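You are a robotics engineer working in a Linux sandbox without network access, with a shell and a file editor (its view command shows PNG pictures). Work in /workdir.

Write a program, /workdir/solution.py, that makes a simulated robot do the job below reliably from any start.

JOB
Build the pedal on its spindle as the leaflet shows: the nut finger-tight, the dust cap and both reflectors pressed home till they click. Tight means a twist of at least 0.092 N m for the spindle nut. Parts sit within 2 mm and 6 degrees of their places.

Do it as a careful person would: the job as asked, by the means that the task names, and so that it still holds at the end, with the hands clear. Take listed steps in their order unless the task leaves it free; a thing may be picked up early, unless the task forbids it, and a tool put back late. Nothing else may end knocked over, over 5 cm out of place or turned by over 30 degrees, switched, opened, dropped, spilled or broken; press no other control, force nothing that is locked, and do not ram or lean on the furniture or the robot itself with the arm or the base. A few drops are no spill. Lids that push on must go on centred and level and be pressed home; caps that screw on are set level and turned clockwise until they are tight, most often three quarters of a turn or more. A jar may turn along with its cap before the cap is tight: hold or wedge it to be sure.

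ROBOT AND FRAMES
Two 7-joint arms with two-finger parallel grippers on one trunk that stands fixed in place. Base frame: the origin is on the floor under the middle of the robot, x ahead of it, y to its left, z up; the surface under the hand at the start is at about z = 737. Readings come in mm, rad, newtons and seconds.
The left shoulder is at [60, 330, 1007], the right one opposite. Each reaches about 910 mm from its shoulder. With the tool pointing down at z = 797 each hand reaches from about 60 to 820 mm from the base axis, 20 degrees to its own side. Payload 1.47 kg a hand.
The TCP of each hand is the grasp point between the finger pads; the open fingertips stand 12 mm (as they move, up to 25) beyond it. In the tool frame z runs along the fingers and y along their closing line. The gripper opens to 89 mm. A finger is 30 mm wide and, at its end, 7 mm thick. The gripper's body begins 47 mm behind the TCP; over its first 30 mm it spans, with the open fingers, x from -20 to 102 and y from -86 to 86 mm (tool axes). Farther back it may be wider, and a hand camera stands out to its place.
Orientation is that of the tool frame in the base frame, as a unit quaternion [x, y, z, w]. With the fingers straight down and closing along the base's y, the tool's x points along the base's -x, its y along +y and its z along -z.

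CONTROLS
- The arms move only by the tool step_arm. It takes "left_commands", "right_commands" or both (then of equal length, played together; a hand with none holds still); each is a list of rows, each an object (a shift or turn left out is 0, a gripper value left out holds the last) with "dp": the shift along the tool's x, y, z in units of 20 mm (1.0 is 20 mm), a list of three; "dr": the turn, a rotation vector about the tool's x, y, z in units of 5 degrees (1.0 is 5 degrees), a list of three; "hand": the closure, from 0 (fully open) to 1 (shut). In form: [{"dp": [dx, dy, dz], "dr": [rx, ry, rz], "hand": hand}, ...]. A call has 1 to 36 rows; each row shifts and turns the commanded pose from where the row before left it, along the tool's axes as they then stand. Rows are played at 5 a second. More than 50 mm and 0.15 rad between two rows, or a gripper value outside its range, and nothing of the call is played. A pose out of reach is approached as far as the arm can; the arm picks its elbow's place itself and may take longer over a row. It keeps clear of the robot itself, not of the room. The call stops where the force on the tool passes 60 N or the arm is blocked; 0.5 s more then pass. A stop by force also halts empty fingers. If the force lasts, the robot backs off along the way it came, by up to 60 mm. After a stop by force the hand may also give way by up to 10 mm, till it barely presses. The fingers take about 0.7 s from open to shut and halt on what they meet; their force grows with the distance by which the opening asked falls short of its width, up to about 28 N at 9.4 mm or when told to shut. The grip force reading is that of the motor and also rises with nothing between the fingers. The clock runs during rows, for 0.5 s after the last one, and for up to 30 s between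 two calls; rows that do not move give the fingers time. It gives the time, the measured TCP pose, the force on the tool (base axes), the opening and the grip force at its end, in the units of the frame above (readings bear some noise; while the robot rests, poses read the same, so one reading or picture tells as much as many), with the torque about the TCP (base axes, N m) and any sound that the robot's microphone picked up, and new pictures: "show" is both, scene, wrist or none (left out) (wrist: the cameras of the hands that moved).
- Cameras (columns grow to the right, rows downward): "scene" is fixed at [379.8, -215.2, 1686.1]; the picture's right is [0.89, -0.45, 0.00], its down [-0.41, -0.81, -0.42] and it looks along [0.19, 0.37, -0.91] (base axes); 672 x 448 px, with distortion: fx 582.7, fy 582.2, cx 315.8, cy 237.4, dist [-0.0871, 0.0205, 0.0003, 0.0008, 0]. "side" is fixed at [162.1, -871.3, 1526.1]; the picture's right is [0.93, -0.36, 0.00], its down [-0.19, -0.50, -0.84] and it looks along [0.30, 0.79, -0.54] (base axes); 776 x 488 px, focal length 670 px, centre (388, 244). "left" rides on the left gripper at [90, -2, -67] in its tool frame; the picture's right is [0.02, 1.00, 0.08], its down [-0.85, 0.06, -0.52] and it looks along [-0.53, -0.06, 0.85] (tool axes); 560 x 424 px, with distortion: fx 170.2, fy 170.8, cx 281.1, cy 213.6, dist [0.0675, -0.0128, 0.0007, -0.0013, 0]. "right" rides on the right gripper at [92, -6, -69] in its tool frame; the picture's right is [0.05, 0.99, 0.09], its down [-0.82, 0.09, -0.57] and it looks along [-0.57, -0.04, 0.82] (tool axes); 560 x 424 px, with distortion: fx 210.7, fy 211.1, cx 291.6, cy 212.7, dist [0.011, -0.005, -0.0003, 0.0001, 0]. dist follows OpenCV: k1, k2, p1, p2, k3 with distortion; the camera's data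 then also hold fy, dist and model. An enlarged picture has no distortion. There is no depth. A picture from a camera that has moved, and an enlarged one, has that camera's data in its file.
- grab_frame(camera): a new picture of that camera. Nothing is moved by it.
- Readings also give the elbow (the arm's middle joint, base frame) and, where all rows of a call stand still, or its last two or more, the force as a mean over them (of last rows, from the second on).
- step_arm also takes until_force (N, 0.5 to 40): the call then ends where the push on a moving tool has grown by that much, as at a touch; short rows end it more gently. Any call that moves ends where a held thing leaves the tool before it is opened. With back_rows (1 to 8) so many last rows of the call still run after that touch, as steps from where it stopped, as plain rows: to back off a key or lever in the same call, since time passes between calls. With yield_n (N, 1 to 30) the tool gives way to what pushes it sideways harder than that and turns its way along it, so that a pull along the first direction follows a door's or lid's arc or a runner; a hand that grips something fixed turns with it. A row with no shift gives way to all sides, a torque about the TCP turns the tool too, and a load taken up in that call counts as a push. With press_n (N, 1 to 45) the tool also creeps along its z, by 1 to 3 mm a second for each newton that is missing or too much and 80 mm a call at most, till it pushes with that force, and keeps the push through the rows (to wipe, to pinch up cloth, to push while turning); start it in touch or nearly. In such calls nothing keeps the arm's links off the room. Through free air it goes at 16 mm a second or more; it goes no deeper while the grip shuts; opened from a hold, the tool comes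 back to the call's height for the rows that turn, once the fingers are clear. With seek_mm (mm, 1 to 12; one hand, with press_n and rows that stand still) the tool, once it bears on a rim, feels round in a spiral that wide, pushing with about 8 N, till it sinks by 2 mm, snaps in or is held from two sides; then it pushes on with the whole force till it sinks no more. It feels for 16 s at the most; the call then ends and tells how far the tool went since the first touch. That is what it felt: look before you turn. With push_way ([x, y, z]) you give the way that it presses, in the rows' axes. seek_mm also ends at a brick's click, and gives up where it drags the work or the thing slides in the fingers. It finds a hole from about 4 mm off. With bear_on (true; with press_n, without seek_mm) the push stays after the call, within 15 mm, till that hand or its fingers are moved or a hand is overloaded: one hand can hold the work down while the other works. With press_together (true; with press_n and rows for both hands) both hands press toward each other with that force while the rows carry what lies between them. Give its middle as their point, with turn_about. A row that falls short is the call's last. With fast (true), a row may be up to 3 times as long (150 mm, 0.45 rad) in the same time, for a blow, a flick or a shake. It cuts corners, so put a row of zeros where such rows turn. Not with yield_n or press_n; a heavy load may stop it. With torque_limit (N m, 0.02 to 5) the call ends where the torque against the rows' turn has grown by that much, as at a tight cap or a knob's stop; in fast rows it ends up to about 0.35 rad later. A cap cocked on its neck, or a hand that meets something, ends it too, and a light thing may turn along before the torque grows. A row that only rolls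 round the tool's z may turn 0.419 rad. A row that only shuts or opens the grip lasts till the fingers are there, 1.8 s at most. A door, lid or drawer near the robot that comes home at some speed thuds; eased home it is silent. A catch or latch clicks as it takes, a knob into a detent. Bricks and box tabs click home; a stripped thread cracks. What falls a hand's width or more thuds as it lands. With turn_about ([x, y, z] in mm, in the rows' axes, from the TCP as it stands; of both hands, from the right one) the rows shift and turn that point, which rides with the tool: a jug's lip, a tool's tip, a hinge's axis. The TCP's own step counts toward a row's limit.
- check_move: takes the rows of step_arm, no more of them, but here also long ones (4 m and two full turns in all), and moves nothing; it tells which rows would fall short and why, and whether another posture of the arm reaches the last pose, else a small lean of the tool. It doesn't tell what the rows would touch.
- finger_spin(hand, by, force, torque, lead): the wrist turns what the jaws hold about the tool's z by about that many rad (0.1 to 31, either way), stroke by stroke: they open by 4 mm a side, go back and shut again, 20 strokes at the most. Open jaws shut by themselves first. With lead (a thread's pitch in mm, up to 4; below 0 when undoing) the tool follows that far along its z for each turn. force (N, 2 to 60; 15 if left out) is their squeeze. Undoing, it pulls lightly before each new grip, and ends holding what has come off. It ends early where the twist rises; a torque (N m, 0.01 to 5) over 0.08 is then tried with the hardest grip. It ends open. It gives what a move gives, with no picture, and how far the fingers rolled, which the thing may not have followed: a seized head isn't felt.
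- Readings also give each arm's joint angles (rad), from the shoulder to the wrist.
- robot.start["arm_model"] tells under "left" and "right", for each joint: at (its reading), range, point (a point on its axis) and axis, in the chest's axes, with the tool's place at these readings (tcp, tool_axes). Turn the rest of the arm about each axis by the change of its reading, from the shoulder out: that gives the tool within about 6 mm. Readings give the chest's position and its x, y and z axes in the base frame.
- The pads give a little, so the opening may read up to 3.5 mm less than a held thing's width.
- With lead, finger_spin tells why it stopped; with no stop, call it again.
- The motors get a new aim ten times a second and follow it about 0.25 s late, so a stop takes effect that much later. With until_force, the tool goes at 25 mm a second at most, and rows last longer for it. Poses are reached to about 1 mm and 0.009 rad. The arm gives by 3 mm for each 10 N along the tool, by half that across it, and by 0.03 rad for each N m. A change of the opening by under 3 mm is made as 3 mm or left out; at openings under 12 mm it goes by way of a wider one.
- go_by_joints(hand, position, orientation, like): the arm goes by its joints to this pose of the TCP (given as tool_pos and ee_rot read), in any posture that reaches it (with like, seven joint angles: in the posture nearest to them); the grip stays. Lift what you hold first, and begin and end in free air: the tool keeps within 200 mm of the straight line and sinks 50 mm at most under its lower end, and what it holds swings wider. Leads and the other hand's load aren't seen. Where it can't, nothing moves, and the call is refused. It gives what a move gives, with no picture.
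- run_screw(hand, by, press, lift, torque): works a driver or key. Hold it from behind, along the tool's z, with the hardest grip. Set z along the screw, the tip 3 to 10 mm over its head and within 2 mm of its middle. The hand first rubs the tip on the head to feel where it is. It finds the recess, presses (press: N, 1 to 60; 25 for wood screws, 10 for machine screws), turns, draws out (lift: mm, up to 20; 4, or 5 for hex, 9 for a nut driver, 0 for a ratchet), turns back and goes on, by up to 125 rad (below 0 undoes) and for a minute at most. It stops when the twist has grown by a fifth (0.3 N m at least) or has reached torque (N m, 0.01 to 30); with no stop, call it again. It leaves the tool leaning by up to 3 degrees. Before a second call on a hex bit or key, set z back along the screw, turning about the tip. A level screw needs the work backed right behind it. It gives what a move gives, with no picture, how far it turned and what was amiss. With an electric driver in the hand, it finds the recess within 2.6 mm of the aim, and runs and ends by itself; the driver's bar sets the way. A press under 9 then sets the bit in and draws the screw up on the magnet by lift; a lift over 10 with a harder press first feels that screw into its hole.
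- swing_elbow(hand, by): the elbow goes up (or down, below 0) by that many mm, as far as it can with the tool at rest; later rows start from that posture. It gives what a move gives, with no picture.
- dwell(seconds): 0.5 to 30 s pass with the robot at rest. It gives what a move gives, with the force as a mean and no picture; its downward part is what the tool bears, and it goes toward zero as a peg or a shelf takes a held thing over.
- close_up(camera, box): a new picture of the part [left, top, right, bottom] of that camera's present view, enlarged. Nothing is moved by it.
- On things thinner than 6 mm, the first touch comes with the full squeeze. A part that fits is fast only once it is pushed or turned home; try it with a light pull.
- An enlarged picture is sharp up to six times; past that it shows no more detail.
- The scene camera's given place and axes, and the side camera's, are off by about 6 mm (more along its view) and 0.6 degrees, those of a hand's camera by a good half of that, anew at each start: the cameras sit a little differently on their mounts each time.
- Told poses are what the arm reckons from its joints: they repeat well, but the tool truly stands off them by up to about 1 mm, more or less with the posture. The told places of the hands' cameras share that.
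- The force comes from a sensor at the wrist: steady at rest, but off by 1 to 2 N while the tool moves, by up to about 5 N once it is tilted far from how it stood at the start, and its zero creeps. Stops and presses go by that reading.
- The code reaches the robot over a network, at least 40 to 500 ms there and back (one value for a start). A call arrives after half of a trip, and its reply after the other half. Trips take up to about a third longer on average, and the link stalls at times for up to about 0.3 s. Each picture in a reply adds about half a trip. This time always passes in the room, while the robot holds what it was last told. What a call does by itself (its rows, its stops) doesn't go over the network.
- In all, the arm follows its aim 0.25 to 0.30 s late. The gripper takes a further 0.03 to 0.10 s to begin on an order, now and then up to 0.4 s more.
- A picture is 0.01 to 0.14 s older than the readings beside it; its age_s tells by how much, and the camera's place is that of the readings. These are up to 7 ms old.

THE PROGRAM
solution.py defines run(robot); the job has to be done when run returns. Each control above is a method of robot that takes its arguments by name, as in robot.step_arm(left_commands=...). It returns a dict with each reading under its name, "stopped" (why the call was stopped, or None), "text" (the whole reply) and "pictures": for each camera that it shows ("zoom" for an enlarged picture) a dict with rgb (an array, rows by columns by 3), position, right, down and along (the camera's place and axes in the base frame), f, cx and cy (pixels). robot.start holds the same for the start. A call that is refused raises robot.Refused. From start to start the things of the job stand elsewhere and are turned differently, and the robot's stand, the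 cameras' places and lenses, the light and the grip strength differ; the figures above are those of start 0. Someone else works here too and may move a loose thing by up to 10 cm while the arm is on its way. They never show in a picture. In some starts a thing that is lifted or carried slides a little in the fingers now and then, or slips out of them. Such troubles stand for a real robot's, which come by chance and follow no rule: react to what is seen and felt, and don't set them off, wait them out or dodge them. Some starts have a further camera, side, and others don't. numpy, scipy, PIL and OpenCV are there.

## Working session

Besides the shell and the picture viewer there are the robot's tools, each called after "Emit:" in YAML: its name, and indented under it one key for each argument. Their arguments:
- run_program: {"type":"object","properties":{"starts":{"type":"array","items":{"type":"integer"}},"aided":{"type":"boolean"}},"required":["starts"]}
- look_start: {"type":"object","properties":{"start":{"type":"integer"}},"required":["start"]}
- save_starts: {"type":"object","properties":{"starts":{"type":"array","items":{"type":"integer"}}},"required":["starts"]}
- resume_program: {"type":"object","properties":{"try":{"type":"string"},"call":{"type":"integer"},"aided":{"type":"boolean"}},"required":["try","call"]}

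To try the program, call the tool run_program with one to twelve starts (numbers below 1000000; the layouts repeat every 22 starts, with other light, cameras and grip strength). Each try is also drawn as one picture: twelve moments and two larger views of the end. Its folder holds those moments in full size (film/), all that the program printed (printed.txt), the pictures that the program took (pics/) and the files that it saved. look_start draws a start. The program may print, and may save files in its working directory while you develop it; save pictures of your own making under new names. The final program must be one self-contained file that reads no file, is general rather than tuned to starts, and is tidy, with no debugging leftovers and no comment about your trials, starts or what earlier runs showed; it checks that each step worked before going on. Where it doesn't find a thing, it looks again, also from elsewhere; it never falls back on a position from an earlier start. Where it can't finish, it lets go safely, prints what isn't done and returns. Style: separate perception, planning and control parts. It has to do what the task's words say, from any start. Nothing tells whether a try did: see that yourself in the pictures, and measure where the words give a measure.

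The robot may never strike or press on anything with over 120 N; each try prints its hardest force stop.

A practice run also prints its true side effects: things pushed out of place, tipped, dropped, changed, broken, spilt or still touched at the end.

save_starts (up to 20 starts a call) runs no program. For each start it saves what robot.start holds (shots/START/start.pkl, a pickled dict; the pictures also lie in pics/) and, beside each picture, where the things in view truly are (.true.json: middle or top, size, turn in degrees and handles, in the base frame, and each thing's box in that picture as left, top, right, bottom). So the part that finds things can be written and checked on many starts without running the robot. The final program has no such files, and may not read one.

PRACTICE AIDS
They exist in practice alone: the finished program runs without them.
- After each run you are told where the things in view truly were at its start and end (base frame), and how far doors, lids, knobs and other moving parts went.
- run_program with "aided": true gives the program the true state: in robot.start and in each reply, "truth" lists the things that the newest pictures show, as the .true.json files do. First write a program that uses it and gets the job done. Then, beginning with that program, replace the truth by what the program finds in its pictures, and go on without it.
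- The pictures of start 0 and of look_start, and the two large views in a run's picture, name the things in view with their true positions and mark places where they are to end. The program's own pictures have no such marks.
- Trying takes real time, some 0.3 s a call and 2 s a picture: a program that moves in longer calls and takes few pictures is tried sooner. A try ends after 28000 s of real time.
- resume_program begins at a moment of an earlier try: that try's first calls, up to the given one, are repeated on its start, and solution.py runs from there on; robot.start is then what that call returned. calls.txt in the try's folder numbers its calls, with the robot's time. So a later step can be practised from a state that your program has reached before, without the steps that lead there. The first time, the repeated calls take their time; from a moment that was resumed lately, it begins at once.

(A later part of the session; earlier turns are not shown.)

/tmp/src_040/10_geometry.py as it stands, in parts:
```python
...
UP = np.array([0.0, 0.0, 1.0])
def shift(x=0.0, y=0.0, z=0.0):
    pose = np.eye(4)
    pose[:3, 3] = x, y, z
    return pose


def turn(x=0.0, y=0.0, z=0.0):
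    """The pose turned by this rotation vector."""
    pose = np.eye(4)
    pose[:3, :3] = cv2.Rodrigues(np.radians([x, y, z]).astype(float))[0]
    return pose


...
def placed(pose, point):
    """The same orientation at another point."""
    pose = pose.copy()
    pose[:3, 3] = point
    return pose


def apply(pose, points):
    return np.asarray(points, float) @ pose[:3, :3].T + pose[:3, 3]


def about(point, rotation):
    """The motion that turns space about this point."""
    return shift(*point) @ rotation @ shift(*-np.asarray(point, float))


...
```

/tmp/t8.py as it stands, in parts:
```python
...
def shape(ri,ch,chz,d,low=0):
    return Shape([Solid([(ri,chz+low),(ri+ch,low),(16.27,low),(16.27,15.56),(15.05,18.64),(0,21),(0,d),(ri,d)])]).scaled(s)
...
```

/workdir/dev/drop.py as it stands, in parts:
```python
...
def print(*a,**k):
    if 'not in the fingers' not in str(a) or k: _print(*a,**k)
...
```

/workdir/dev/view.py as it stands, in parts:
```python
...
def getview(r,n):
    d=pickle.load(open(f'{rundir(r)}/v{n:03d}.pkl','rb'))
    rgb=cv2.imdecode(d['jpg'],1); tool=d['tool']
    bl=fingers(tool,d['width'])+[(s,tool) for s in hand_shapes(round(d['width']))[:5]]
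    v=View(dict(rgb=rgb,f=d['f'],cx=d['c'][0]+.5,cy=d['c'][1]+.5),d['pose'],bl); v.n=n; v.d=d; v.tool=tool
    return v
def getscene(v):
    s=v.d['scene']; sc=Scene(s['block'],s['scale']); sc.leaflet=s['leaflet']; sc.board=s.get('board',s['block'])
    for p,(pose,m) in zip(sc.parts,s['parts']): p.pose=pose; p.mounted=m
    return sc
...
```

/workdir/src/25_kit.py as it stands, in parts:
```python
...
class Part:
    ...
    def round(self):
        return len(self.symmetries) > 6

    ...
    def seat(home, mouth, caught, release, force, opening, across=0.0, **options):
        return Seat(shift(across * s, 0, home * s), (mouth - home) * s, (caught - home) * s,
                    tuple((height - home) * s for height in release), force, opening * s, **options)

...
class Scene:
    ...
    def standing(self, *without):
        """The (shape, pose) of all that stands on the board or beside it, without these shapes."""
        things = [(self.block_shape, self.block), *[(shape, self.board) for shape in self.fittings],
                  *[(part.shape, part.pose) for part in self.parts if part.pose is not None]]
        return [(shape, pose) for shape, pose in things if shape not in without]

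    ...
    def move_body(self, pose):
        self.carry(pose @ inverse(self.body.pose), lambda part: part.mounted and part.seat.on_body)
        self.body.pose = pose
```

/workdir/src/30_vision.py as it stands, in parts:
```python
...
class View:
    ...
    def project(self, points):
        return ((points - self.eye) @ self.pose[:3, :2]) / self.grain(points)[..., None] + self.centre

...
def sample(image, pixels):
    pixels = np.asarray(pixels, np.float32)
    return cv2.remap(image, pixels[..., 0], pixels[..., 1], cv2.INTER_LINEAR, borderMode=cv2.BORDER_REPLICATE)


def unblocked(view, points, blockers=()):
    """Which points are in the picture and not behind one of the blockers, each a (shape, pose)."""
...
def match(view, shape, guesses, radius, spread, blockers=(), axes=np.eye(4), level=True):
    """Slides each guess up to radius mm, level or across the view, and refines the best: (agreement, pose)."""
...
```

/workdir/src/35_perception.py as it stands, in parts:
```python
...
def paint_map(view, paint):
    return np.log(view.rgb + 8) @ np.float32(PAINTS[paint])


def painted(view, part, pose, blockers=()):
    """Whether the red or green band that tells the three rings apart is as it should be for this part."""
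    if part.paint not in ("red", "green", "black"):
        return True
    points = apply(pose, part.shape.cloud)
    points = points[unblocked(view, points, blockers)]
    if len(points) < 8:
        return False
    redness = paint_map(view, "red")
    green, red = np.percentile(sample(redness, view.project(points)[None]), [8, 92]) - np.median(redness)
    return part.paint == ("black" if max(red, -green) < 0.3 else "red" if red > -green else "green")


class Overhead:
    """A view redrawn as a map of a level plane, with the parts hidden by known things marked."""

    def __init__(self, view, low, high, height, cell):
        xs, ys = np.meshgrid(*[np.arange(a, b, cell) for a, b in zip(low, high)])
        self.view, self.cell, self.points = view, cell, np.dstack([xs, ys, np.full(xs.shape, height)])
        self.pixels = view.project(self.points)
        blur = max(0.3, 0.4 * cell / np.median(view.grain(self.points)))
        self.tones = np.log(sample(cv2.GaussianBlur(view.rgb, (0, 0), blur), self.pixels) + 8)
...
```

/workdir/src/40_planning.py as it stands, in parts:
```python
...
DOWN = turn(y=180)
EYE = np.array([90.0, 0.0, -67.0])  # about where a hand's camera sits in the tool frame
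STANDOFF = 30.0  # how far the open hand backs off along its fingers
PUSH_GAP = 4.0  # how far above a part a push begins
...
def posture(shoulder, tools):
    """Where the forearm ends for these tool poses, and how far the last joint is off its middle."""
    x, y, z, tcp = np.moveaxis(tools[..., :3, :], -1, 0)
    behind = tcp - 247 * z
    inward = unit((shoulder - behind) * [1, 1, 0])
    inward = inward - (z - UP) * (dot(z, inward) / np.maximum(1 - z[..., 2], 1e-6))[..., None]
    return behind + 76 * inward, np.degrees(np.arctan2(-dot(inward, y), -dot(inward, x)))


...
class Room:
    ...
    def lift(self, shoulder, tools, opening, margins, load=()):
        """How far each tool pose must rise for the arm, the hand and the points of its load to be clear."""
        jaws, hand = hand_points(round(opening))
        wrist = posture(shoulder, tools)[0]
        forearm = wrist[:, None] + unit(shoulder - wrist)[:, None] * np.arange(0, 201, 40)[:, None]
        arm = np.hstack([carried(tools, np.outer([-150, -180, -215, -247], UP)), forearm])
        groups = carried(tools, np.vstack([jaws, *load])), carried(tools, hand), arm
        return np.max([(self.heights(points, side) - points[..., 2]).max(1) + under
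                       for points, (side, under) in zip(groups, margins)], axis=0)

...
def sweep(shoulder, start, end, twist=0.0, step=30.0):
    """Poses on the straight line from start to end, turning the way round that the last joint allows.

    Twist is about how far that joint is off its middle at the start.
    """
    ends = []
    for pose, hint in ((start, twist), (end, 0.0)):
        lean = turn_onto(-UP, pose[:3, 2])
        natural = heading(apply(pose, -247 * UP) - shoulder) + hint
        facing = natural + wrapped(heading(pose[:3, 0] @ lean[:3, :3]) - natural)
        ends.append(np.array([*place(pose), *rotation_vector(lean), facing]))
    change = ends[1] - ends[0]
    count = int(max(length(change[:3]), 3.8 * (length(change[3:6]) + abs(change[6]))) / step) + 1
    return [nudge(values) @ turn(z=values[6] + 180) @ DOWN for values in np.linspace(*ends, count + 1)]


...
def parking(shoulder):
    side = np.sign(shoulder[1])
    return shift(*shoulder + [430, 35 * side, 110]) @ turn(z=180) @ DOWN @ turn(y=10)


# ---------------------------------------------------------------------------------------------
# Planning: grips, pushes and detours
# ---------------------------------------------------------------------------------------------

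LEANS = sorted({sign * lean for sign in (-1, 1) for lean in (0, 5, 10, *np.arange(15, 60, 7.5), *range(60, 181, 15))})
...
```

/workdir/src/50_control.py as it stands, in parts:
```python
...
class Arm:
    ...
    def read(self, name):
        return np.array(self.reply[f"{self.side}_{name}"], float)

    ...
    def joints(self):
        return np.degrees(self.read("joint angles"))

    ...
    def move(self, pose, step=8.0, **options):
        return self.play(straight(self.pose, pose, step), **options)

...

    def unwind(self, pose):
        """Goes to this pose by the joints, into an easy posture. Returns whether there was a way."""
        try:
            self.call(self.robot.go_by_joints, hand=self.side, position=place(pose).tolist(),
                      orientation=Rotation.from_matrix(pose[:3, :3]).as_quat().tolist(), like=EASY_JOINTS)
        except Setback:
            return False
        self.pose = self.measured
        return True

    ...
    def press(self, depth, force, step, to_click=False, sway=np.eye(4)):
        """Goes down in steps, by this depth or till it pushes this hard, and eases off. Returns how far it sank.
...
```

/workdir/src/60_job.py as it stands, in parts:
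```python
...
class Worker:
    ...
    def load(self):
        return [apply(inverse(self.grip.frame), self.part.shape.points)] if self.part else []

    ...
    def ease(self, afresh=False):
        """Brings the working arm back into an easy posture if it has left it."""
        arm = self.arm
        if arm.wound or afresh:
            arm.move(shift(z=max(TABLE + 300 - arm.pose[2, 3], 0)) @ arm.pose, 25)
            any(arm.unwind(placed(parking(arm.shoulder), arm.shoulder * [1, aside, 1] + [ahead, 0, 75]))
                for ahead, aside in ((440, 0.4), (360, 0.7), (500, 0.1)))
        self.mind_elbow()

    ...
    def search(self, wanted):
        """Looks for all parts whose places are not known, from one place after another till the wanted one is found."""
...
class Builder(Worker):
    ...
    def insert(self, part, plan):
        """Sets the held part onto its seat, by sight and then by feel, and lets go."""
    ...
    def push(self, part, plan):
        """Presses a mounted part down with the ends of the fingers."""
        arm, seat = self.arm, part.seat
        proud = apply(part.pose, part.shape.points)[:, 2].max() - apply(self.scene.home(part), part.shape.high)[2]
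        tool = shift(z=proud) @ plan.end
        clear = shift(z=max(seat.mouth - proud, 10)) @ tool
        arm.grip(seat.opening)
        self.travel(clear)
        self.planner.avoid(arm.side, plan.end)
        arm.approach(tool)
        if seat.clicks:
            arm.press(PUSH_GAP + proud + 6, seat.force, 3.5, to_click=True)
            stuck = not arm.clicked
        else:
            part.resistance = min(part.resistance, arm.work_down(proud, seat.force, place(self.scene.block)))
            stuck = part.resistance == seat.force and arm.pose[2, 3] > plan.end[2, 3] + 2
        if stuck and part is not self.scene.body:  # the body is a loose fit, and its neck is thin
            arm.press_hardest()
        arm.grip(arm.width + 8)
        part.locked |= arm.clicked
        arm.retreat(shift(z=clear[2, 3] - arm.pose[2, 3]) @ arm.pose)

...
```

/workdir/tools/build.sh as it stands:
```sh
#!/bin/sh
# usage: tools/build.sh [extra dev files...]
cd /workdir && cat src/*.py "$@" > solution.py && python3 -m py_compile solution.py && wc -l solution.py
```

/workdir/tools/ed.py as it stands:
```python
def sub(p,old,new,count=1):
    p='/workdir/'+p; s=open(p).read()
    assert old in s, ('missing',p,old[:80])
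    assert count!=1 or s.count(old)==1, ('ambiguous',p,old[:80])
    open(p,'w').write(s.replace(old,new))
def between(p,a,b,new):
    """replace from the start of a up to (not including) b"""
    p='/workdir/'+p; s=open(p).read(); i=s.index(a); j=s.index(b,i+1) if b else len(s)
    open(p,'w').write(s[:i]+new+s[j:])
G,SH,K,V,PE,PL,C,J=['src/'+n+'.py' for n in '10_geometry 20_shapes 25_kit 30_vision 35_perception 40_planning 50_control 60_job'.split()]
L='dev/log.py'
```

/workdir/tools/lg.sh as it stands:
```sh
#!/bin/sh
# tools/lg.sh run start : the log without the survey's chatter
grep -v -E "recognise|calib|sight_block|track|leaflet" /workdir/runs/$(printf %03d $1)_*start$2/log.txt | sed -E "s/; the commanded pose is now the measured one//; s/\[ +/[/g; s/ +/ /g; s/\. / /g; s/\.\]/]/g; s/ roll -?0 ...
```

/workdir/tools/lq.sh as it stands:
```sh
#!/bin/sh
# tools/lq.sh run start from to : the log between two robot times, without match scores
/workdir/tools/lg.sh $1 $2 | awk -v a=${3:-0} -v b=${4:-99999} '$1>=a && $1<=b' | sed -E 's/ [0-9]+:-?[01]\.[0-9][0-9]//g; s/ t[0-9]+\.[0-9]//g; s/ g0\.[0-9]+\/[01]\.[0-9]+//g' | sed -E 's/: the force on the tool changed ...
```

```bash
cd /workdir && cat dev/view.py; ls runs | awk -F_ '{print $1}' | uniq -c | tail -25; df -h /workdir | tail -1; grep -m3 "mounted first" runs/060_start215/log.txt | cut -c1-260
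```

```text
import sys,glob,pickle,time,os
os.environ['OMP_NUM_THREADS']='1'
exec(''.join(open(f).read() for f in sorted(glob.glob('/workdir/src/*.py'))))
from PIL import Image
np.set_printoptions(precision=2,suppress=True,linewidth=200)
def rundir(r):
    """'22/50' -> runs/022_start50"""
    a,b=r.split('/'); return glob.glob(f'/workdir/runs/{int(a):03d}_*start{b}')[0]
def getview(r,n):
    d=pickle.load(open(f'{rundir(r)}/v{n:03d}.pkl','rb'))
    rgb=cv2.imdecode(d['jpg'],1); tool=d['tool']
    bl=fingers(tool,d['width'])+[(s,tool) for s in hand_shapes(round(d['width']))[:5]]
    v=View(dict(rgb=rgb,f=d['f'],cx=d['c'][0]+.5,cy=d['c'][1]+.5),d['pose'],bl); v.n=n; v.d=d; v.tool=tool
    return v
def getscene(v):
    s=v.d['scene']; sc=Scene(s['block'],s['scale']); sc.leaflet=s['leaflet']; sc.board=s.get('board',s['block'])
    for p,(pose,m) in zip(sc.parts,s['parts']): p.pose=pose; p.mounted=m
    return sc
def overlay(v,items,size=None,text=''):
    im=v.rgb.astype(np.uint8).copy()
    for sh,pose in items:
        for p in Trace(v,sh,pose).drawn()[1]: cv2.circle(im,tuple(np.round(p*16).astype(int)),14,(0,255,0),-1,cv2.LINE_AA,4)
    if size: im=cv2.resize(im,(size,size*3//4),interpolation=cv2.INTER_AREA)
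    cv2.putText(im,f'v{v.n} {text}',(4,14),0,.45,(255,255,0),1,cv2.LINE_AA)
    return im
def sheet(ims,cols,out='/tmp/a.png'):
    ims=list(ims)
    while len(ims)%cols: ims.append(ims[0]*0)
    Image.fromarray(np.vstack([np.hstack(ims[i:i+cols]) for i in range(0,len(ims),cols)])).save(out)
def P(p): return 'None' if p is None else f"{place(p)} yaw {heading(p[:3,0]):.1f} tilt {tilt(p):.1f}"
if __name__=='__main__':
    # view.py cols width run/start:n,n,n ...   (negative n: no overlay)
    cols,size=int(sys.argv[1]),int(sys.argv[2]); ims=[]
    for a in sys.argv[3:]:
        r,ns=a.split(':'); F=pickle.load(open(rundir(r)+'/fits.pkl','rb'))
        for n in map(int,ns.split(',')):
            v=getview(r,abs(n)); items=[]; t=''
            if n>0 and v.d['scene']:
                sc=getscene(v); S={p.name:p.shape for p in sc.parts}; S['block']=sc.block_shape
                for k,(pose,s) in F.get(n,{}).items(): items.append((S[k],pose)); t+=f' {k[:6]} {s:.2f}'
            ims.append(overlay(v,items,size,t))
    sheet(ims,cols)
      1 035
      1 036
      1 037
      9 038
     12 039
     12 040
     12 041
      1 042
      1 043
     12 044
      1 045
      1 046
     12 047
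      1 049
      1 050
      1 051
      1 052
     12 053
     12 054
      1 055
      1 056
      1 057
      6 058
      4 059
      6 060
/dev/vda        252G   16G   66G  20% /
[1982/241/1704] mounted first reflector False [-0.44 -0.06 93.91] yaw 16.2 tilt 0.0 high 16 v147:0.70 v148:0.46 =0.09 t0.4 [([733.0, -143.0, 771.0], 92.0, 0), ([669.0, 108.0, 748.0], 167.0, 90)]
[1994/245/1715] mounted first reflector True [ 1.93 -1.17  1.99] yaw -1.4 tilt 2.3 high 37 v149:0.49 v150:0.65 =0.46 t2.3 [([733.0, -143.0, 771.0], 92.0, 0), ([669.0, 108.0, 748.0], 167.0, 90)]
[2095/259/1774] mounted first reflector True [0.16 1.02 1.14] yaw -3.2 tilt 1.4 high 154 v154:0.45 v155:0.45 =0.42 t1.4 [([734.0, -143.0, 771.0], 94.0, 0), ([665.0, 108.0, 748.0], 131.0, 90)]
```

```bash
cd /workdir && cat src/25_kit.py; cat dev/drop.py dev/_x.py; cat tools/state.py
```

```text
# ---------------------------------------------------------------------------------------------
# The kit and the scene
# ---------------------------------------------------------------------------------------------

def spins(step, span=360):
    return [turn(z=angle) for angle in np.arange(0, span, step)]


@dataclass(eq=False)
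class Hold:
    """Where the pads may touch a part: on a line between two heights, closing across it at these headings."""
    heights: tuple
    width: float
    headings: tuple = (0,)
    gap: float = 4.0  # between each open finger and the part
    cost: float = 0.0
    flat: float = 0.0  # how far the part is flat to each side of the line
    frame: np.ndarray = None  # whose z axis is the line, if not the part's own


@dataclass(eq=False)
class Seat:
    """Where a part belongs. Heights are those of the part's foot above its home."""
    home: np.ndarray  # its pose in the frame of the block, or of the body
    mouth: float  # where it meets the spindle, the neck or the slot
    caught: float  # below this it stays on when let go
    release: tuple  # where the fingers are to let go, the better first
    force: float  # the hardest push that it gets
    opening: float  # of the fingers that push it
    on_body: bool = False
    shallow: bool = False  # it catches by less than the cameras can tell
    threaded: bool = False
    clicks: bool = False


@dataclass(eq=False)
class Part:
    name: str
    paint: str
    shape: Shape
    symmetries: list  # the turns that leave it the same
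    rests: list  # the ways in which it can lie, as turns
    holds: list
    seat: Seat
    sided: bool = False  # its top differs from its bottom
    soft: bool = False  # it squashes in a full grip
    pose: np.ndarray = None  # None while it is lost
    mounted: bool = False  # on its seat, though perhaps not home
    locked: bool = False  # has clicked, or is tight
    seated: bool = False  # has been seen at home
    resistance: float = np.inf  # the least push that has moved it on its seat

    @property
    def round(self):
        return len(self.symmetries) > 6

    @property
    def tall(self):
        return self.shape.high[2] > 15

    @property
    def give(self):
        """How far the opening of fingers that hold it may fall short of its width."""
        return 10.0 if self.soft else 3.0

    @property
    def keyed(self):
        """Whether it goes onto its seat only at one heading."""
        return self.seat.on_body and not self.round

    @property
    def flips(self):
        """The turns, end for end, that could be mistaken for each other."""
        return [np.eye(4), about(self.shape.middle, turn(x=180))][:1 + self.sided]

    @property
    def middle(self):
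        return apply(self.pose, self.shape.middle)

    def resting(self, rotation, point):
        """Its pose when it lies this way round, with its middle over this point of the ground."""
        x, y, _ = apply(rotation, self.shape.middle)
        return shift(*point - np.array([x, y, apply(rotation, self.shape.points)[:, 2].min()])) @ rotation

    def squared(self, pose, tolerance):
        """The pose, with a lean within the tolerance put down to the error of measuring."""
        lean, level = wrapped(tilt(pose), 90), unit(np.cross(UP, pose[:3, 2]))
        if abs(lean) < tolerance:
            pose = about(apply(pose, self.shape.middle), turn(*-lean * level)) @ pose
        if self.round and 15 < tilt(pose) < 165:
            pose = pose @ turn(z=wrapped(heading(level @ pose[:3, :3]) - 90, 15))
        return pose


def kit(s):
    """The parts at scale s, in the leaflet's order."""
    def hold(low, high, width, *more, **options):
        return Hold((low * s, high * s), width * s, *more, **options)

    def seat(home, mouth, caught, release, force, opening, across=0.0, **options):
        return Seat(shift(across * s, 0, home * s), (mouth - home) * s, (caught - home) * s,
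                    tuple((height - home) * s for height in release), force, opening * s, **options)

    def lying(step, span=360, roll=0):
        return [spin @ turn(x=90) @ turn(z=roll) for spin in spins(step, span)]

    def ring(name, paint, outer, inner, height, bands, home, soft=False):
        return Part(name, paint, ring_shape(outer, inner, height, bands).scaled(s), spins(15), [np.eye(4)],
                    [hold(0.4, height - 0.4, 2 * outer)], home, soft=soft)

    def reflector(name, across):
        ends = [np.eye(4), about((0, 0, 26.15 * s), turn(x=180))]
        return Part(name, "orange", Shape([box(2.3, 6.45, (0, 52.3), rounding=0.4)], 1.0).scaled(s),
                    [end @ spin for end in ends for spin in spins(180)],
                    spins(15, 180) + lying(10, 180, 90) + lying(10, 180),
                    [hold(42, 52, 4.6, (90,), flat=3), hold(42, 50, 12.9, cost=3, flat=1.8),
                     hold(-1.8, 1.8, 52.3, cost=5, flat=5, frame=shift(z=26.15 * s) @ turn(y=90) @ turn(z=90))],
                    seat(17.9, 70.07, 58, (32,), 40, 0, across, on_body=True, clicks=True))

    return [ring("seal", "black", 12.05, 6.15, 4.1, (), seat(39.5, SPINDLE_TIP, 120, (39.5, 100), 38, 13.8), soft=True),
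            ring("red bearing", "red", 12.04, 6.2, 6, (8.12, 10.58),
                 seat(43.6, SPINDLE_TIP, 120, (43.6, 100), 38, 13.8)),
            Part("body", "blue", body_shape().scaled(s), spins(180), spins(10, 180) + lying(10, 180),
                 [hold(70.5, 77, 31.9, (0, -19, 19, -40, 40, -65, 65, 90)),
                  hold(33, 49, 27.2, (83.5, 90, 96.5), 2.4, 1)],
                 seat(40.5, SPINDLE_TIP, 70, (40.5,), 17, 13.8), sided=True),
            ring("green bearing", "green", 11.05, 4.18, 7, (6.47, 9.36),
                 seat(115.6, SPINDLE_TIP, 132.2, (129,), 38, 11, shallow=True)),
            Part("nut", "steel", nut_shape().scaled(s), spins(60), spins(15, 60) + lying(15, 180),
                 [hold(1, 8.5, 13.06, flat=2.5), hold(1, 8.5, 14.6, (90,), cost=9)],
                 seat(122.9, SPINDLE_TIP, 134.5, (130.5,), 8, 0, threaded=True)),
            Part("dust cap", "black", cap_shape().scaled(s), spins(15), [np.eye(4)] + lying(15, 180),
                 [hold(3, 15.5, 32.5)], seat(77, 82.3, 80.5, (78,), 44, 0, on_body=True, clicks=True), sided=True),
            reflector("first reflector", 42), reflector("second reflector", -42)]


class Scene:
    """Where the things on the table are, as far as known. The block stands loose on a loose board."""

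    def __init__(self, block, scale):
        self.board = self.block = block
        self.leaflet, self.leaflet_shape = None, leaflet_shape()
        self.parts, self.gauged = kit(scale), []
        self.body, self.top_bearing = self.parts[2:4]
        self.resize(scale)

    def resize(self, scale):
        self.scale = scale
        self.block_shape, self.board_shape = block_shape().scaled(scale), board_shape().scaled(scale)
        self.fittings = [shape.scaled(scale) for shape in fitting_shapes()]
        for part, sized in zip(self.parts, kit(scale)):
            part.shape, part.symmetries, part.holds, part.seat = sized.shape, sized.symmetries, sized.holds, sized.seat

    @property
    def table(self):
        return self.board[2, 3] + self.board_shape.low[2]

    def home(self, part):
        return (self.body.pose if part.seat.on_body else self.block) @ part.seat.home

    def over_board(self, point):
        return self.board_shape.contains(apply(inverse(self.board), point) * [1, 1, 0] - UP)

    def ground(self, point):
        """The point of the table, the board, the block or a peg that lies under this one."""
        on_board, on_block = [apply(inverse(pose), point)[:2] / self.scale for pose in (self.board, self.block)]
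        height = 27 if abs(on_block).max() < 50 else 8 if length(PEGS - on_board).min() < 8 else 0
        raised = self.over_board(around(point, 3)).any()
        return np.array([*point[:2], self.board[2, 3] + height * self.scale if raised else self.table])

    def standing(self, *without):
        """The (shape, pose) of all that stands on the board or beside it, without these shapes."""
        things = [(self.block_shape, self.block), *[(shape, self.board) for shape in self.fittings],
                  *[(part.shape, part.pose) for part in self.parts if part.pose is not None]]
        return [(shape, pose) for shape, pose in things if shape not in without]

    def things(self, *without):
        leaflet = [] if self.leaflet is None else [(self.leaflet_shape, self.leaflet)]
        return [(self.board_shape, self.board)] + leaflet + self.standing(*without)

    def may_prop(self, part, middle):
        """Whether the part, lying at this point, may be propped up on an edge nearby or on a wing of its own."""
        gap = min(length(apply(pose, shape.points)[:, :2] - middle[:2]).min()
                  for shape, pose in self.things(part.shape))
        return part is self.body or gap < part.shape.radius + 4

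    def carry(self, motion, chosen):
        for part in self.parts:
            if part.pose is not None and chosen(part):
                part.pose = motion @ part.pose

    def reframe(self, motion):
        """Moves everything, for each hand and posture measures in a slightly different frame."""
        self.carry(motion, lambda part: True)
        self.board, self.block = motion @ self.board, motion @ self.block
        self.leaflet = None if self.leaflet is None else motion @ self.leaflet

    def move_board(self, pose):
        motion = pose @ inverse(self.board)
        self.carry(motion, lambda part: self.over_board(part.middle))
        self.board, self.block = pose, motion @ self.block

    def move_block(self, pose):
        self.reframe(shift(z=pose[2, 3] - self.block[2, 3]))
        self.carry(pose @ inverse(self.block), lambda part: part.mounted)
        self.block = pose

    def move_body(self, pose):
        self.carry(pose @ inverse(self.body.pose), lambda part: part.mounted and part.seat.on_body)
        self.body.pose = pose

# ---- dev: drops parts on purpose, to practise the recovery ----
_RNG=[None]; _DROPS={}
def _init(r,s,robot):
    _RNG[0]=np.random.default_rng(int(abs(sum(robot.start['left_tool_pos']))*10)+SEED)
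    _DROPS.update(DROPS)
    for k in RINGS: _DROPS[k]=int(_RNG[0].random()<0.3)
_wrap(Worker,'__init__',_init)
_insert=Builder.insert
def _drop(s,part,plan):
    if not _DROPS.get(part.name): return _insert(s,part,plan)
    _DROPS[part.name]-=1; arm=s.arm; s.dropped=True
    goal=placed(arm.pose,place(s.above_seat(plan,40)))
    poses=s.way_through(route(Room(s.scene,part),arm.shoulder,arm.pose,goal,arm.width,s.load,arm.twist))
    far=[i for i,p in enumerate(poses) if length((apply(p@inverse(s.grip.frame),part.shape.middle)-place(s.scene.block))[:2])>NEAR and i>=2] or [2]
    k=_RNG[0].choice(far)
    if arm.play(poses[:k+1]): arm.grip(arm.width+25)
    arm.grip(0); _p('DROP',part.name,_tool(arm.pose))
    s.check_hold(); raise Setback('still held')
Builder.insert=_drop
_fit=Builder.fit
def _fit2(s,part):
    while 1:
        s.dropped=False
        try: return _fit(s,part)
        except Setback:
            if not s.dropped:
                if part.seat.on_body: print('GAVE UP',part.name); s.withdraw(); return
                raise
Builder.fit=_fit2
_print=print
def print(*a,**k):
    if 'not in the fingers' not in str(a) or k: _print(*a,**k)
SEED=0; RINGS=('seal','red bearing','green bearing','body')
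DROPS={'nut':1,'dust cap':3,'first reflector':2,'second reflector':1}
NEAR=70
SEED=5; RINGS=(); NEAR=25; DROPS={'body':1,'green bearing':1,'nut':1,'dust cap':1,'first reflector':1,'second reflector':1}
"""tools/state.py run/start view seated_count [side]: writes dev/_state.py, which restores the scene as it was at that view"""
import sys
exec(open('/workdir/dev/view.py').read().split("if __name__")[0])
r,n,k=sys.argv[1],int(sys.argv[2]),int(sys.argv[3]); mounts={}
for i in range(1,len(glob.glob(rundir(r)+'/v*.pkl'))+1):
    d=pickle.load(open(f'{rundir(r)}/v{i:03d}.pkl','rb')); mounts[d['side']]=(inverse(d['tool'])@d['pose']).tolist()
    if i==n: s=d['scene']; side=d['side']
l=lambda p:None if p is None else p.tolist()
open('/workdir/dev/_state.py','w').write(f'''
def _restore(robot):
    b=Builder(robot); A=lambda p:None if p is None else np.array(p)
    b.scene=sc=Scene(A({l(s['block'])}),{s['scale']}); sc.leaflet=A({l(s['leaflet'])}); sc.board=A({l(s.get('board',s['block']))})
    for i,(p,(pose,m)) in enumerate(zip(sc.parts,{[(l(p),m) for p,m in s['parts']]})):
        p.pose=A(pose); p.mounted=m; p.seated=p.locked=i<{k}
    for side,m in {mounts}.items(): b.cameras[side].mount=A(m); b.cameras[side].calibrated=True
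    b.planner=Planner(sc,{{side:arm.shoulder for side,arm in b.arms.items()}}); b.arm=b.arms[{side!r}]
    return b
def run(robot):
    b=_restore(_Spy(robot))
    try:
        for p in b.scene.parts[{k}:{sys.argv[4] if len(sys.argv)>4 else 8}]: b.fit(p); print(p.name,'fitted')
    except Setback as e: print('stopped',e)
    b.withdraw()
''')
```

```bash
cd /workdir && cat > dev/orangestat.py <<'E'
"""colour of mounted reflectors and caps, in the logged views"""
import re,multiprocessing as mp
exec(open('/workdir/dev/view.py').read().split("if __name__")[0])
def one(d):
    out=[]
    m=re.match(r'.*/(\d+)_.*start(\d+)',d); r=f'{int(m[1])}/{m[2]}'
    try: F=pickle.load(open(d+'/fits.pkl','rb')); L=open(d+'/log.txt').read().split('\n')
    except Exception: return out
    for l in L:
        m=re.search(r'mounted (first reflector|second reflector|dust cap) (True|False).* v(\d+):\S+ v(\d+):\S+ =(\S+)',l)
        if not m: continue
        vals=[]
        for n in (int(m[3]),int(m[4])):
            v=getview(r,n); sc=getscene(v); part=[p for p in sc.parts if p.name==m[1]][0]
            if 'body' in F[n]: sc.move_body(F[n]['body'][0])
            pose=F[n][m[1]][0]
            pts=apply(pose,part.shape.cloud); pts=pts[unblocked(v,pts,sc.standing(part.shape))]
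            if len(pts)<8: vals.append(None); continue
            o=paint_map(v,part.paint); s=sample(o,v.project(pts)[None])-np.median(o)
            o2=np.log(v.rgb+8)@np.float32([1,-1,0]); s2=sample(o2,v.project(pts)[None])-np.median(o2)
            vals.append((round(float(np.median(s)),2),round(float(np.median(s2)),2)))
        out.append((r,m[1],m[2],float(m[5]),int(m[3]),vals))
    return out
ds=[d for d in sorted(glob.glob('/workdir/runs/*')) if os.path.basename(d)[:3] in sys.argv[1:]]
with mp.Pool(os.cpu_count()) as p: R=sum(p.map(one,ds),[])
pickle.dump(R,open('/tmp/orange.pkl','wb'))
E
nproc; time python3 dev/orangestat.py 041 044 047 053 054 060 && python3 - <<'E'
import pickle,numpy as np
R=pickle.load(open('/tmp/orange.pkl','rb'))
for kind in ('reflector','cap'):
  for sel in (0,1):
    X=[r for r in R if kind in r[1] and (r[0]=='60/215' and kind=='reflector')==sel]
    if not X: continue
    for k in (0,1):
        a=np.array([max(v[k] for v in r[5] if v) for r in X if any(r[5])]); b=np.array([min(v[k] for v in r[5] if v) for r in X if any(r[5])])
        print(kind,'empty' if sel else 'real',k,len(X),'max',np.percentile(a,[0,1,5,50,95,100]).round(2),'min',np.percentile(b,[0,1,5,50,95,100]).round(2))
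    print('score',np.percentile([r[3] for r in X],[0,1,5,50,95,100]))
    if not sel: print(sorted(X,key=lambda r:max([v[0] for v in r[5] if v] or [0]))[:5])
E
```

```text
2
reflector real 0 230 max [0.41 0.48 0.61 0.91 1.44 2.05] min [-0.23 -0.05  0.09  0.62  1.03  1.33]
reflector real 1 230 max [0.18 0.21 0.27 0.37 0.51 0.55] min [0.02 0.06 0.14 0.3  0.43 0.49]
score [0.46   0.5158 0.62   0.79   0.87   0.9   ]
[('44/150', 'first reflector', 'True', 0.86, 124, [(0.41, 0.31), (-0.08, 0.13)]), ('44/156', 'second reflector', 'True', 0.75, 99, [(0.45, 0.27), (0.37, 0.24)]), ('44/150', 'first reflector', 'True', 0.83, 122, [(-0.23, 0.02), (0.47, 0.33)]), ('44/161', 'second reflector', 'True', 0.86, 123, [(0.49, 0.31), (0.49, 0.29)]), ('44/161', 'second reflector', 'True', 0.86, 125, [(0.46, 0.29), (0.49, 0.31)])]
reflector empty 0 46 max [-0.9  -0.89 -0.84 -0.38  0.38  0.71] min [-1.19 -1.17 -1.07 -0.86 -0.02  0.26]
reflector empty 1 46 max [-0.3  -0.3  -0.26 -0.06  0.25  0.29] min [-0.44 -0.43 -0.41 -0.25  0.04  0.11]
score [0.    0.009 0.1   0.365 0.575 0.69 ]
cap real 0 105 max [0.74 0.74 0.78 0.93 1.17 1.25] min [0.68 0.68 0.71 0.83 0.95 0.97]
cap real 1 105 max [-0.11 -0.11 -0.1  -0.07 -0.01  0.04] min [-0.14 -0.14 -0.12 -0.09 -0.06 -0.02]
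score [0.75   0.7504 0.77   0.83   0.88   0.91  ]
[('41/167', 'dust cap', 'True', 0.85, 104, [(0.74, -0.09), (0.73, -0.09)]), ('41/167', 'dust cap', 'True', 0.83, 106, [(0.74, -0.09), (0.73, -0.1)]), ('47/199', 'dust cap', 'True', 0.91, 91, [(0.76, -0.01), (0.74, -0.02)]), ('47/199', 'dust cap', 'True', 0.9, 93, [(0.75, -0.02), (0.76, -0.01)]), ('53/203', 'dust cap', 'True', 0.75, 80, [(0.73, -0.09), (0.78, -0.08)])]
real	4m14.131s
user	8m10.524s
sys	0m3.124s
```

```bash
cd /workdir && python3 - <<'E'
import pickle,numpy as np
R=pickle.load(open('/tmp/orange.pkl','rb'))
for r in R:
    if r[0]=='60/215' and 'refl' in r[1] and r[2]=='True': print(r[3:],end='; ')
E
python3 dev/view.py 4 330 60/215:149,150,154,155
```

```text
(0.46, 149, [(-0.79, -0.24), (-0.47, -0.08)]); (0.42, 154, [(-0.85, -0.27), (-0.85, -0.21)]); (0.31, 160, [(-0.18, 0.0), (0.18, 0.09)]); (0.36, 162, [(0.22, 0.09), (0.03, 0.05)]); (0.44, 164, [(0.56, 0.26), (-1.19, -0.44)]); (0.45, 166, [(-0.77, -0.25), (-0.91, -0.31)]); (0.31, 168, [(0.08, 0.07), (-0.61, -0.16)]); (0.35, 172, [(-0.16, -0.01), (-0.87, -0.3)]); (0.33, 176, [(-0.99, -0.41), (0.06, 0.04)]); (0.34, 180, [(-0.73, -0.18), (0.29, 0.13)]); (0.37, 184, [(0.02, 0.03), (-0.71, -0.18)]); (0.4, 186, [(0.08, 0.05), (-0.58, -0.14)]); (0.38, 188, [(-0.77, -0.25), (-0.98, -0.34)]); (0.53, 190, [(-0.9, -0.3), (-1.14, -0.42)]); (0.36, 192, [(-0.59, -0.11), (0.23, 0.21)]); (0.36, 198, [(0.37, 0.26), (-1.03, -0.41)]); (0.32, 200, [(0.38, 0.23), (-0.99, -0.38)]); (0.37, 202, [(-0.87, -0.29), (-0.95, -0.33)]); (0.3, 204, [(-0.87, -0.25), (-0.28, -0.04)]); (0.46, 206, [(-0.9, -0.25), (-0.7, -0.18)]); (0.59, 208, [(-0.88, -0.24), (-0.72, -0.2)]); (0.49, 210, [(-0.71, -0.19), (-0.91, -0.25)]); (0.5, 212, [(-0.93, -0.25), (-0.7, -0.19)]); (0.35, 216, [(-0.2, -0.02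), (-0.2, -0.02)]); (0.34, 218, [(-0.23, -0.02), (-0.36, -0.06)]); (0.51, 222, [(-0.78, -0.25), (-0.83, -0.26)]); (0.41, 224, [(-0.95, -0.27), (-0.73, -0.2)]); (0.52, 226, [(-0.95, -0.26), (-0.72, -0.2)]); (0.44, 228, [(-0.9, -0.24), (-0.73, -0.21)]); (0.69, 230, [(-0.75, -0.23), (-0.73, -0.22)]); (0.31, 232, [(-0.03, -0.02), (-0.8, -0.23)]); (0.49, 234, [(-0.84, -0.27), (-0.83, -0.23)]); (0.62, 236, [(-0.83, -0.24), (-0.73, -0.22)]); (0.5, 238, [(-0.8, -0.25), (-0.89, -0.26)]); (0.47, 240, [(-0.88, -0.25), (-0.79, -0.25)]); 
```

View /tmp/a.png

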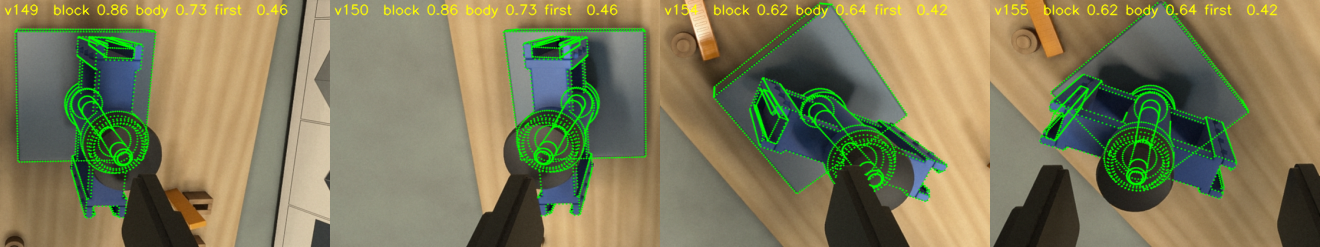

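```bash
cd /workdir && W=230 tools/lq.sh 60 215 | grep -v "SETBACK a move\|not reached" | awk '/did not get where/{exit} /second reflector/{f=1} f' | tail -22; grep -c "found no way" runs/05[34]_*/log.txt runs/04[0147]_*/log.txt runs/05[89]_*/log.txt runs/060*/log.txt | grep -v ":0"; grep -h UNWIND runs/05[3489]_*/log.txt runs/04[0147]_*/log.txt | wc -l
```

```text
3627 transfer second reflector right cost 25.9 w 50 pick [393 28 758] face 141 lean -10 end [440 133 756] face -90 lean -0 foot [7 25.22 19.73]
3639 loose second reflector True [395.68 26.43 736.77] [379.69 6.93 736.77] yaw 140.6 tilt 90.0 table 734.5
3639 transfer second reflector right cost 18.0 w 12 pick [377 3 761] face -129 lean 52 end [714 -13 871] face 77 lean -38 h 13.5 foot [-16.7 0 18.85]
3651 loose second reflector True [396.06 26.26 736.29] [380.22 6.63 736.29] yaw -38.9 tilt 90.0 table 734.0
3651 transfer second reflector right cost 19.0 w 12 pick [409 41 763] face -129 lean -30 roll -1 end [561 181 779] face -135 lean 60 foot [-25.42 0 45.86]
3661 loose second reflector True [395.6 25.35 736.6 ] [379.78 5.7 736.6 ] yaw -38.8 tilt 90.0 table 734.4
3661 SETBACK it could not be taken from where it was last seen
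3704 transfer second reflector right cost 18.7 w 12 pick [407 40 764] face -128 lean -30 roll -1 end [561 181 779] face -135 lean 60 foot [-25.42 0 45.86]
3720 loose second reflector True [395.6 25.69 736.84] [379.79 6.03 736.84] yaw 141.2 tilt 90.0 table 734.6
3720 transfer second reflector right cost 18.1 w 12 pick [377 2 762] face -129 lean 52 end [712 -15 871] face 76 lean -38 h 13.5 foot [-16.7 0 18.85]
3730 loose second reflector True [395.47 26.35 736.13] [379.65 6.71 736.13] yaw -38.9 tilt 90.0 table 733.9
3730 transfer second reflector right cost 18.0 w 12 pick [377 3 761] face -129 lean 52 end [712 -14 871] face 76 lean -38 h 13.5 foot [-16.7 0 18.85]
3738 clasp 12.4 12.5 G 28.5
3740 work_free True -3.6:-2 -7.5:-3 -10.9:-2 w 12.5
3740 transfer second reflector right cost 5.0 w 12 end [712 -14 871] face 76 lean -38 h 13.5 foot [-16.7 0 18.85]
3746 reply right ['right hand out of reach, approached as far as the arm can: row 3 (row 3: joint 7 at its end (1 is at the shoulder); short by 6.0 mm and 0.052 rad)'] [542 14 931] face 144 lean -4 roll -43 w 12.5 F [2.1 0.2 -3.1]
3749 reply right ['right hand out of reach, approached as far as the arm can: row 3 (row 3: joint 7 at its end (1 is at the shoulder); short by 6.0 mm and 0.052 rad)'] [543 15 930] face 144 lean -4 roll -43 w 12.5 F [2.1 0.3 -2.7]
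3752 UNWIND right [78 28 -73 102 -104 -58 172]
3752 UNWIND right [78 28 -73 102 -104 -58 172]
3752 UNWIND right [78 28 -73 102 -104 -58 172]
3753 reply right ['right hand out of reach, approached as far as the arm can: row 1 (row 1: joint 7 at its end (1 is at the shoulder); short by 4.0 mm and 0.035 rad)'] [517 13 1031] face 162 lean 6 roll -44 w 12.5 F [2.4 0.4 -3.1]
3755 reply right ['right hand out of reach, approached as far as the arm can: row 1 (row 1: joint 7 at its end (1 is at the shoulder); short by 4.0 mm and 0.035 rad)'] [517 13 1032] face 162 lean 6 roll -44 w 12.5 F [2.5 0.9 -3.1]
runs/060_start212/log.txt:192
runs/060_start215/log.txt:48
108
```

```bash
cd /workdir && python3 - <<'E'
import pickle
s=pickle.load(open('shots/44/start.pkl','rb'))
m=s['arm_model']['right']
for k,v in m.items(): print(k,v)
E
```

```text
at [1.75283, -0.46373, -1.3268, 1.99543, -0.46845, 1.29748, -2.55185]
range [[-3.05433, 3.05433], [-2.02458, 2.05949], [-3.05433, 3.05433], [-0.05236, 3.15905], [-3.05433, 3.05433], [-1.65806, 3.10669], [-3.05433, 3.05433]]
point [[60.0, -330.0, 0.0], [60.0, -330.0, 0.0], [83.7, -458.9, 262.1], [131.8, -438.5, 267.7], [440.9, -273.9, 241.9], [440.9, -273.9, 241.9], [504.1, -231.8, 144.8]]
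axis [[0.0, 0.0, 1.0], [-0.9835, -0.1811, 0.0], [0.081, -0.4399, 0.8944], [-0.3948, 0.8098, 0.434], [0.8005, 0.535, -0.27], [-0.5558, 0.8313, -0.0007], [0.0003, -0.0007, -1.0]]
slides [False, False, False, False, False, False, False]
tcp [504.2, -231.9, -5.0]
tool_axes [[-1.0, 0.0004, -0.0003], [0.0004, 1.0, -0.0007], [0.0003, -0.0007, -1.0]]
```

```bash
cd /workdir && python3 - <<'E'
import sys; sys.path.insert(0,'/workdir/tools')
from ed import *
between(PE,'def painted(','class Overhead:','''def painted(view, part, pose, blockers=()):
    """Whether the part's colour shows where its outline deceives: one ring is like another, a reflector like a slot."""
    slotted = part.keyed and part.mounted
    if not slotted and part.paint not in ("red", "green", "black"):
        return True
    points = apply(pose, part.shape.cloud)
    points = points[unblocked(view, points, blockers)]
    if len(points) < 8:
        return False
    tints = paint_map(view, part.paint if slotted else "red")
    tints = sample(tints, view.project(points)[None]) - np.median(tints)
    if slotted:
        return np.median(tints) > 0.25
    green, red = np.percentile(tints, [8, 92])
    return part.paint == ("black" if max(red, -green) < 0.3 else "red" if red > -green else "green")


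''')
sub(C,'''    def unwind(self, pose):''','''    def straighten_wrist(self):
        inward = -turn(z=self.twist)[:3, 0]
        self.move(self.pose @ about(WRIST[0] * inward - WRIST[1] * UP, turn(*self.joints[5] * np.cross(inward, UP))), 25)

    def unwind(self, pose):''')
sub(PL,'''STANDOFF = 30.0''','''WRIST = 76, 247  # how far beside the tool's axis, and how far behind the TCP, the forearm ends
STANDOFF = 30.0''')
sub(PL,'behind = tcp - 247 * z','behind = tcp - WRIST[1] * z')
sub(PL,'return behind + 76 * inward','return behind + WRIST[0] * inward')
sub(PL,'[-150, -180, -215, -247]','[-150, -180, -215, -WRIST[1]]')
sub(PL,'apply(pose, -247 * UP)','apply(pose, -WRIST[1] * UP)')
sub(J,'''            any(arm.unwind(placed(parking(arm.shoulder), arm.shoulder * [1, aside, 1] + [ahead, 0, 75]))
                for ahead, aside in ((440, 0.4), (360, 0.7), (500, 0.1)))
''','''            if not any(map(arm.unwind, easy_poses(arm.shoulder))):
                arm.straighten_wrist()  # the tool then swings less as the forearm rolls back
                any(map(arm.unwind, easy_poses(arm.shoulder)))
''')
sub(PL,'''    return shift(*shoulder + [430, 35 * side, 110]) @ turn(z=180) @ DOWN @ turn(y=10)
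''','''    return shift(*shoulder + [430, 35 * side, 110]) @ turn(z=180) @ DOWN @ turn(y=10)


def easy_poses(shoulder):
    return [placed(parking(shoulder), shoulder * [1, aside, 1] + [ahead, 0, 75])
            for ahead, aside in ((440, 0.4), (360, 0.7), (500, 0.1))]
''')
sub(J,'''            arm.press(PUSH_GAP + proud + 6, seat.force, 3.5, to_click=True)
            stuck = not arm.clicked
''','''            sunk = arm.press(PUSH_GAP + proud + 6, seat.force, 3.5, to_click=True)
            stuck = not arm.clicked and sunk < PUSH_GAP + proud + 4
''')
E
grep -n "247\| 76 " src/*.py; awk 'length>120{print FILENAME": "FNR}' src/*.py; grep -n "^.*1649\]\|1665\] loose" runs/060_start212/log.txt | cut -c1-150; awk '$2>1640 && $2<1662' runs/060_start212/calls.txt; sed -n 1,104p src/10_geometry.py | grep "^def "
```

```text
src/40_planning.py:9:WRIST = 76, 247  # how far beside the tool's axis, and how far behind the TCP, the forearm ends
src/50_control.py: 119
290:[1901/191/1649] track [627.28 -24.98 752.62] yaw 8.8 tilt 0.0 [627.66 -25.44 752.62] yaw 8.8 tilt 0.0 v158:0.93 v158:0.40
291:[1907/193/1649] recognise second reflector [687.6  -83.93 756.56] -> 0.87 [ 653.7  -103.87  758.59] yaw 122.6 tilt 90.0 v163:0.87 v163:0.87 [([673
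292:[1909/195/1649] transfer second reflector right cost 17.1 w 4 pick [ 651. -106.  778.] face -147 lean 60 roll -1 end [ 500. -160.  793.] face 180 
293:[1918/195/1665] loose second reflector True [673.93 -91.73 758.06] [ 653.6  -104.69  758.06] yaw 122.5 tilt 90.0 table 741.0 v164:0.87 v165:0.89 =
1046 1641.5 s step_arm
1047 1643.2 s step_arm
1048 1645.4 s step_arm
1049 1647.2 s step_arm
1050 1649.1 s step_arm
1051 1649.3 s close_up
1052 1650.4 s close_up
1053 1650.7 s close_up
1054 1651.1 s close_up
1055 1651.5 s close_up
1056 1652.8 s close_up
1057 1655.5 s check_move
1058 1657.4 s step_arm
1059 1660.1 s step_arm
def shift(x=0.0, y=0.0, z=0.0):
def turn(x=0.0, y=0.0, z=0.0):
def nudge(values):
def inverse(pose):
def place(pose):
def placed(pose, point):
def apply(pose, points):
def about(point, rotation):
def rotation_vector(pose):
def length(vectors):
def unit(vectors):
def dot(a, b):
def angle_between(a, b):
def turn_onto(a, b):
def heading(vector):
def wrapped(angle, period=360.0):
def tilt(pose):
def upright(pose, point):
def grown(scale):
def around(points, margin):
def best_of(entries):
```

```bash
cd /workdir && python3 - <<'E'
import sys; sys.path.insert(0,'/workdir/tools')
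from ed import *
sub(C,'''        self.move(self.pose @ about(WRIST[0] * inward - WRIST[1] * UP, turn(*self.joints[5] * np.cross(inward, UP))), 25)
''','''        wrist = WRIST[0] * inward - WRIST[1] * UP
        self.move(self.pose @ about(wrist, turn(*self.joints[5] * np.cross(inward, UP))), 25)
''')
E
python3 tools/state.py 60/212 164 7 && tools/build.sh dev/log.py dev/_state.py
```

```text
2469 solution.py
```

Emit:
resume_program:
  try: "060_start212"
  call: 1056
  aided: true

```text
start 212: the program ran to its end; ended at 1834 s after 125 calls; force stops 0; side effects: none; picture: runs/061_start212/film.png
truly, at the start (base frame, mm): pedal seal middle [553.0, 97.0, 762.0], turned -70.0 degrees; red sealed bearing middle [620.0, 108.0, 763.0], turned -71.0 degrees; pedal body middle [660.0, 202.0, 780.0], turned 178.0 degrees; green sealed bearing middle [595.0, -167.0, 764.0], turned -96.0 degrees; spindle nut middle [659.0, -232.0, 746.0], turned 76.0 degrees; dust cap middle [787.0, 27.0, 752.0], turned 96.0 degrees; pedal reflector middle [715.0, -99.0, 777.0], turned 116.0 degrees; pedal reflector middle [764.0, -129.0, 777.0], turned 111.0 degrees; spindle block middle [624.0, -27.0, 814.0], turned -81.0 degrees; pedal board middle [652.0, -23.0, 754.0], turned -81.0 degrees
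truly, at the end (base frame, mm): pedal seal middle [627.0, -26.0, 792.0], turned -119.0 degrees; red sealed bearing middle [626.0, -26.0, 796.0], turned -55.0 degrees; pedal body middle [627.0, -26.0, 829.0], turned 98.0 degrees; green sealed bearing middle [627.0, -26.0, 863.0], turned 58.0 degrees; spindle nut middle [627.0, -26.0, 871.0], turned 2.0 degrees; dust cap middle [627.0, -26.0, 872.0], turned 65.0 degrees; pedal reflector middle [622.0, 12.0, 831.0], turned 100.0 degrees; pedal reflector middle [632.0, -64.0, 832.0], turned -84.0 degrees
second reflector fitted
```

```bash
cd /workdir && W=230 tools/lq.sh 61 212 | head -40
```

```text
1653 transfer second reflector right cost 17.1 w 4 pick [651 -106 778] face -147 lean 60 roll -1 end [500 -160 793] face 180 lean -30 foot [-15.44 -0 12.72]
1664 not reached [-0.65 1.16 -0.87] [-0.14 -0.07 0.24]
1668 loose second reflector True [674.26 -91.6 757.99] [653.9 -104.51 757.99] yaw 122.4 tilt 90.0 table 741.0
1668 transfer second reflector right cost 17.2 w 4 pick [651 -106 778] face -148 lean 60 end [454 14 792] face -135 lean -30 foot [-15.44 -0 12.72]
1677 clasp 4.2 4.8 G 26.0
1677 lowG 26.0 4.8
1679 work_free True -8.2:0 w 4.8
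1679 transfer second reflector right cost 9.7 w 4 end [454 14 792] face -135 lean -30 foot [-15.44 -0 12.72]
1686 reply right ['right hand out of reach, approached as far as the arm can: row 2 (row 2: joint 6 at its end (1 is at the shoulder); short by 5.0 mm and 0.035 rad)'] [518 -27 942] face -139 lean -0 roll 4 w 4.4 F [0.4 -1.6 0.8]
1690 SETBACK a move was refused (it found no way there; nothing moved)
1690 UNWIND right [42 56 -57 27 -133 -94 160]
1690 SETBACK a move was refused (it found no way there; nothing moved)
1690 UNWIND right [42 56 -57 27 -133 -94 160]
1690 SETBACK a move was refused (it found no way there; nothing moved)
1690 UNWIND right [42 56 -57 27 -133 -94 160]
1695 SETBACK a move was refused (it found no way there; nothing moved)
1695 UNWIND right [48 72 -102 47 -15 -20 86]
1695 SETBACK a move was refused (it found no way there; nothing moved)
1695 UNWIND right [48 72 -102 47 -15 -20 86]
1695 SETBACK a move was refused (it found no way there; nothing moved)
1695 UNWIND right [48 72 -102 47 -15 -20 86]
1695 not reached [354.34 36.44 468.81] [-44.15 126.11 15.99]
1701 reply right ['right hand out of reach, approached as far as the arm can: row 7 (row 7: the arm is stretched; short by 18.0 mm and 0.122 rad)'] [530 20 1158] face -136 lean -2 roll 10 w 4.4 F [0.2 -1.3 0.6]
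1707 UNWIND right [-0 -8 24 108 -1 70 25]
1707 not reached [45.14 -146.36 259.31] [8.13 37.81 45.15]
1712 held d(tool) [0.33 -0.15 -0.18] rot [-0.01 -1.19 0.02]
1727 press [30 2 1.8] 19.7 19.7:4 19.7:0 w 4.4
1730 transfer second reflector right cost 3.4 w 4 pick [444 4 805] face -135 lean 5 end [626 13 883] face -170 lean 5 h 12.9 foot [-6.57 -0 15.09]
1739 loose second reflector True [442.38 1.06 764.98] [442.38 1.06 789.09] yaw 135.1 tilt 180.0 table 740.9
1739 transfer second reflector right cost 3.4 w 4 pick [446 5 805] face -135 lean 5 end [628 14 883] face -170 lean 5 h 12.9 foot [-6.57 -0 15.09]
1748 clasp 4.2 4.4 G 26.7
1749 work_free True -8.4:0 w 4.4
1749 transfer second reflector right cost 1.7 w 4 end [628 14 883] face -170 lean 5 h 12.9 foot [-6.57 -0 15.09]
1756 fixture True [627.18 -25.99 753.02] yaw 8.6 body [-0 -0 0] yaw -88.6
1756 held d(tool) [0.2 -0.13 0.09] rot [0.01 -0.34 -0.08]
1763 held d(tool) [-0.31 -0.01 -0.15] rot [-0.17 0.66 -0.04]
1770 press [9 5 1.8] 9.2 8.9:0 w 4.4
1778 press [29.4 8 4 ] 29.4 29.4:0 w 4.4
1781 touch second reflector right cost 0.5 w 0 end [620 12 883] face -80 lean -0 foot [0 0 76.41]
1792 fixture True [627.08 -26.21 753.01] yaw 8.6 body [0 0 0] yaw -88.6
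```

```bash
cd /workdir && awk '$2>1688 && $2<1700' runs/060_start215/calls.txt; python3 tools/state.py 60/215 147 6 7 && tools/build.sh dev/log.py dev/_state.py
```

```text
1169 1690.7 s step_arm
1170 1692.2 s step_arm
1171 1693.8 s step_arm
1172 1695.7 s step_arm
1173 1698.2 s step_arm
2469 solution.py
```

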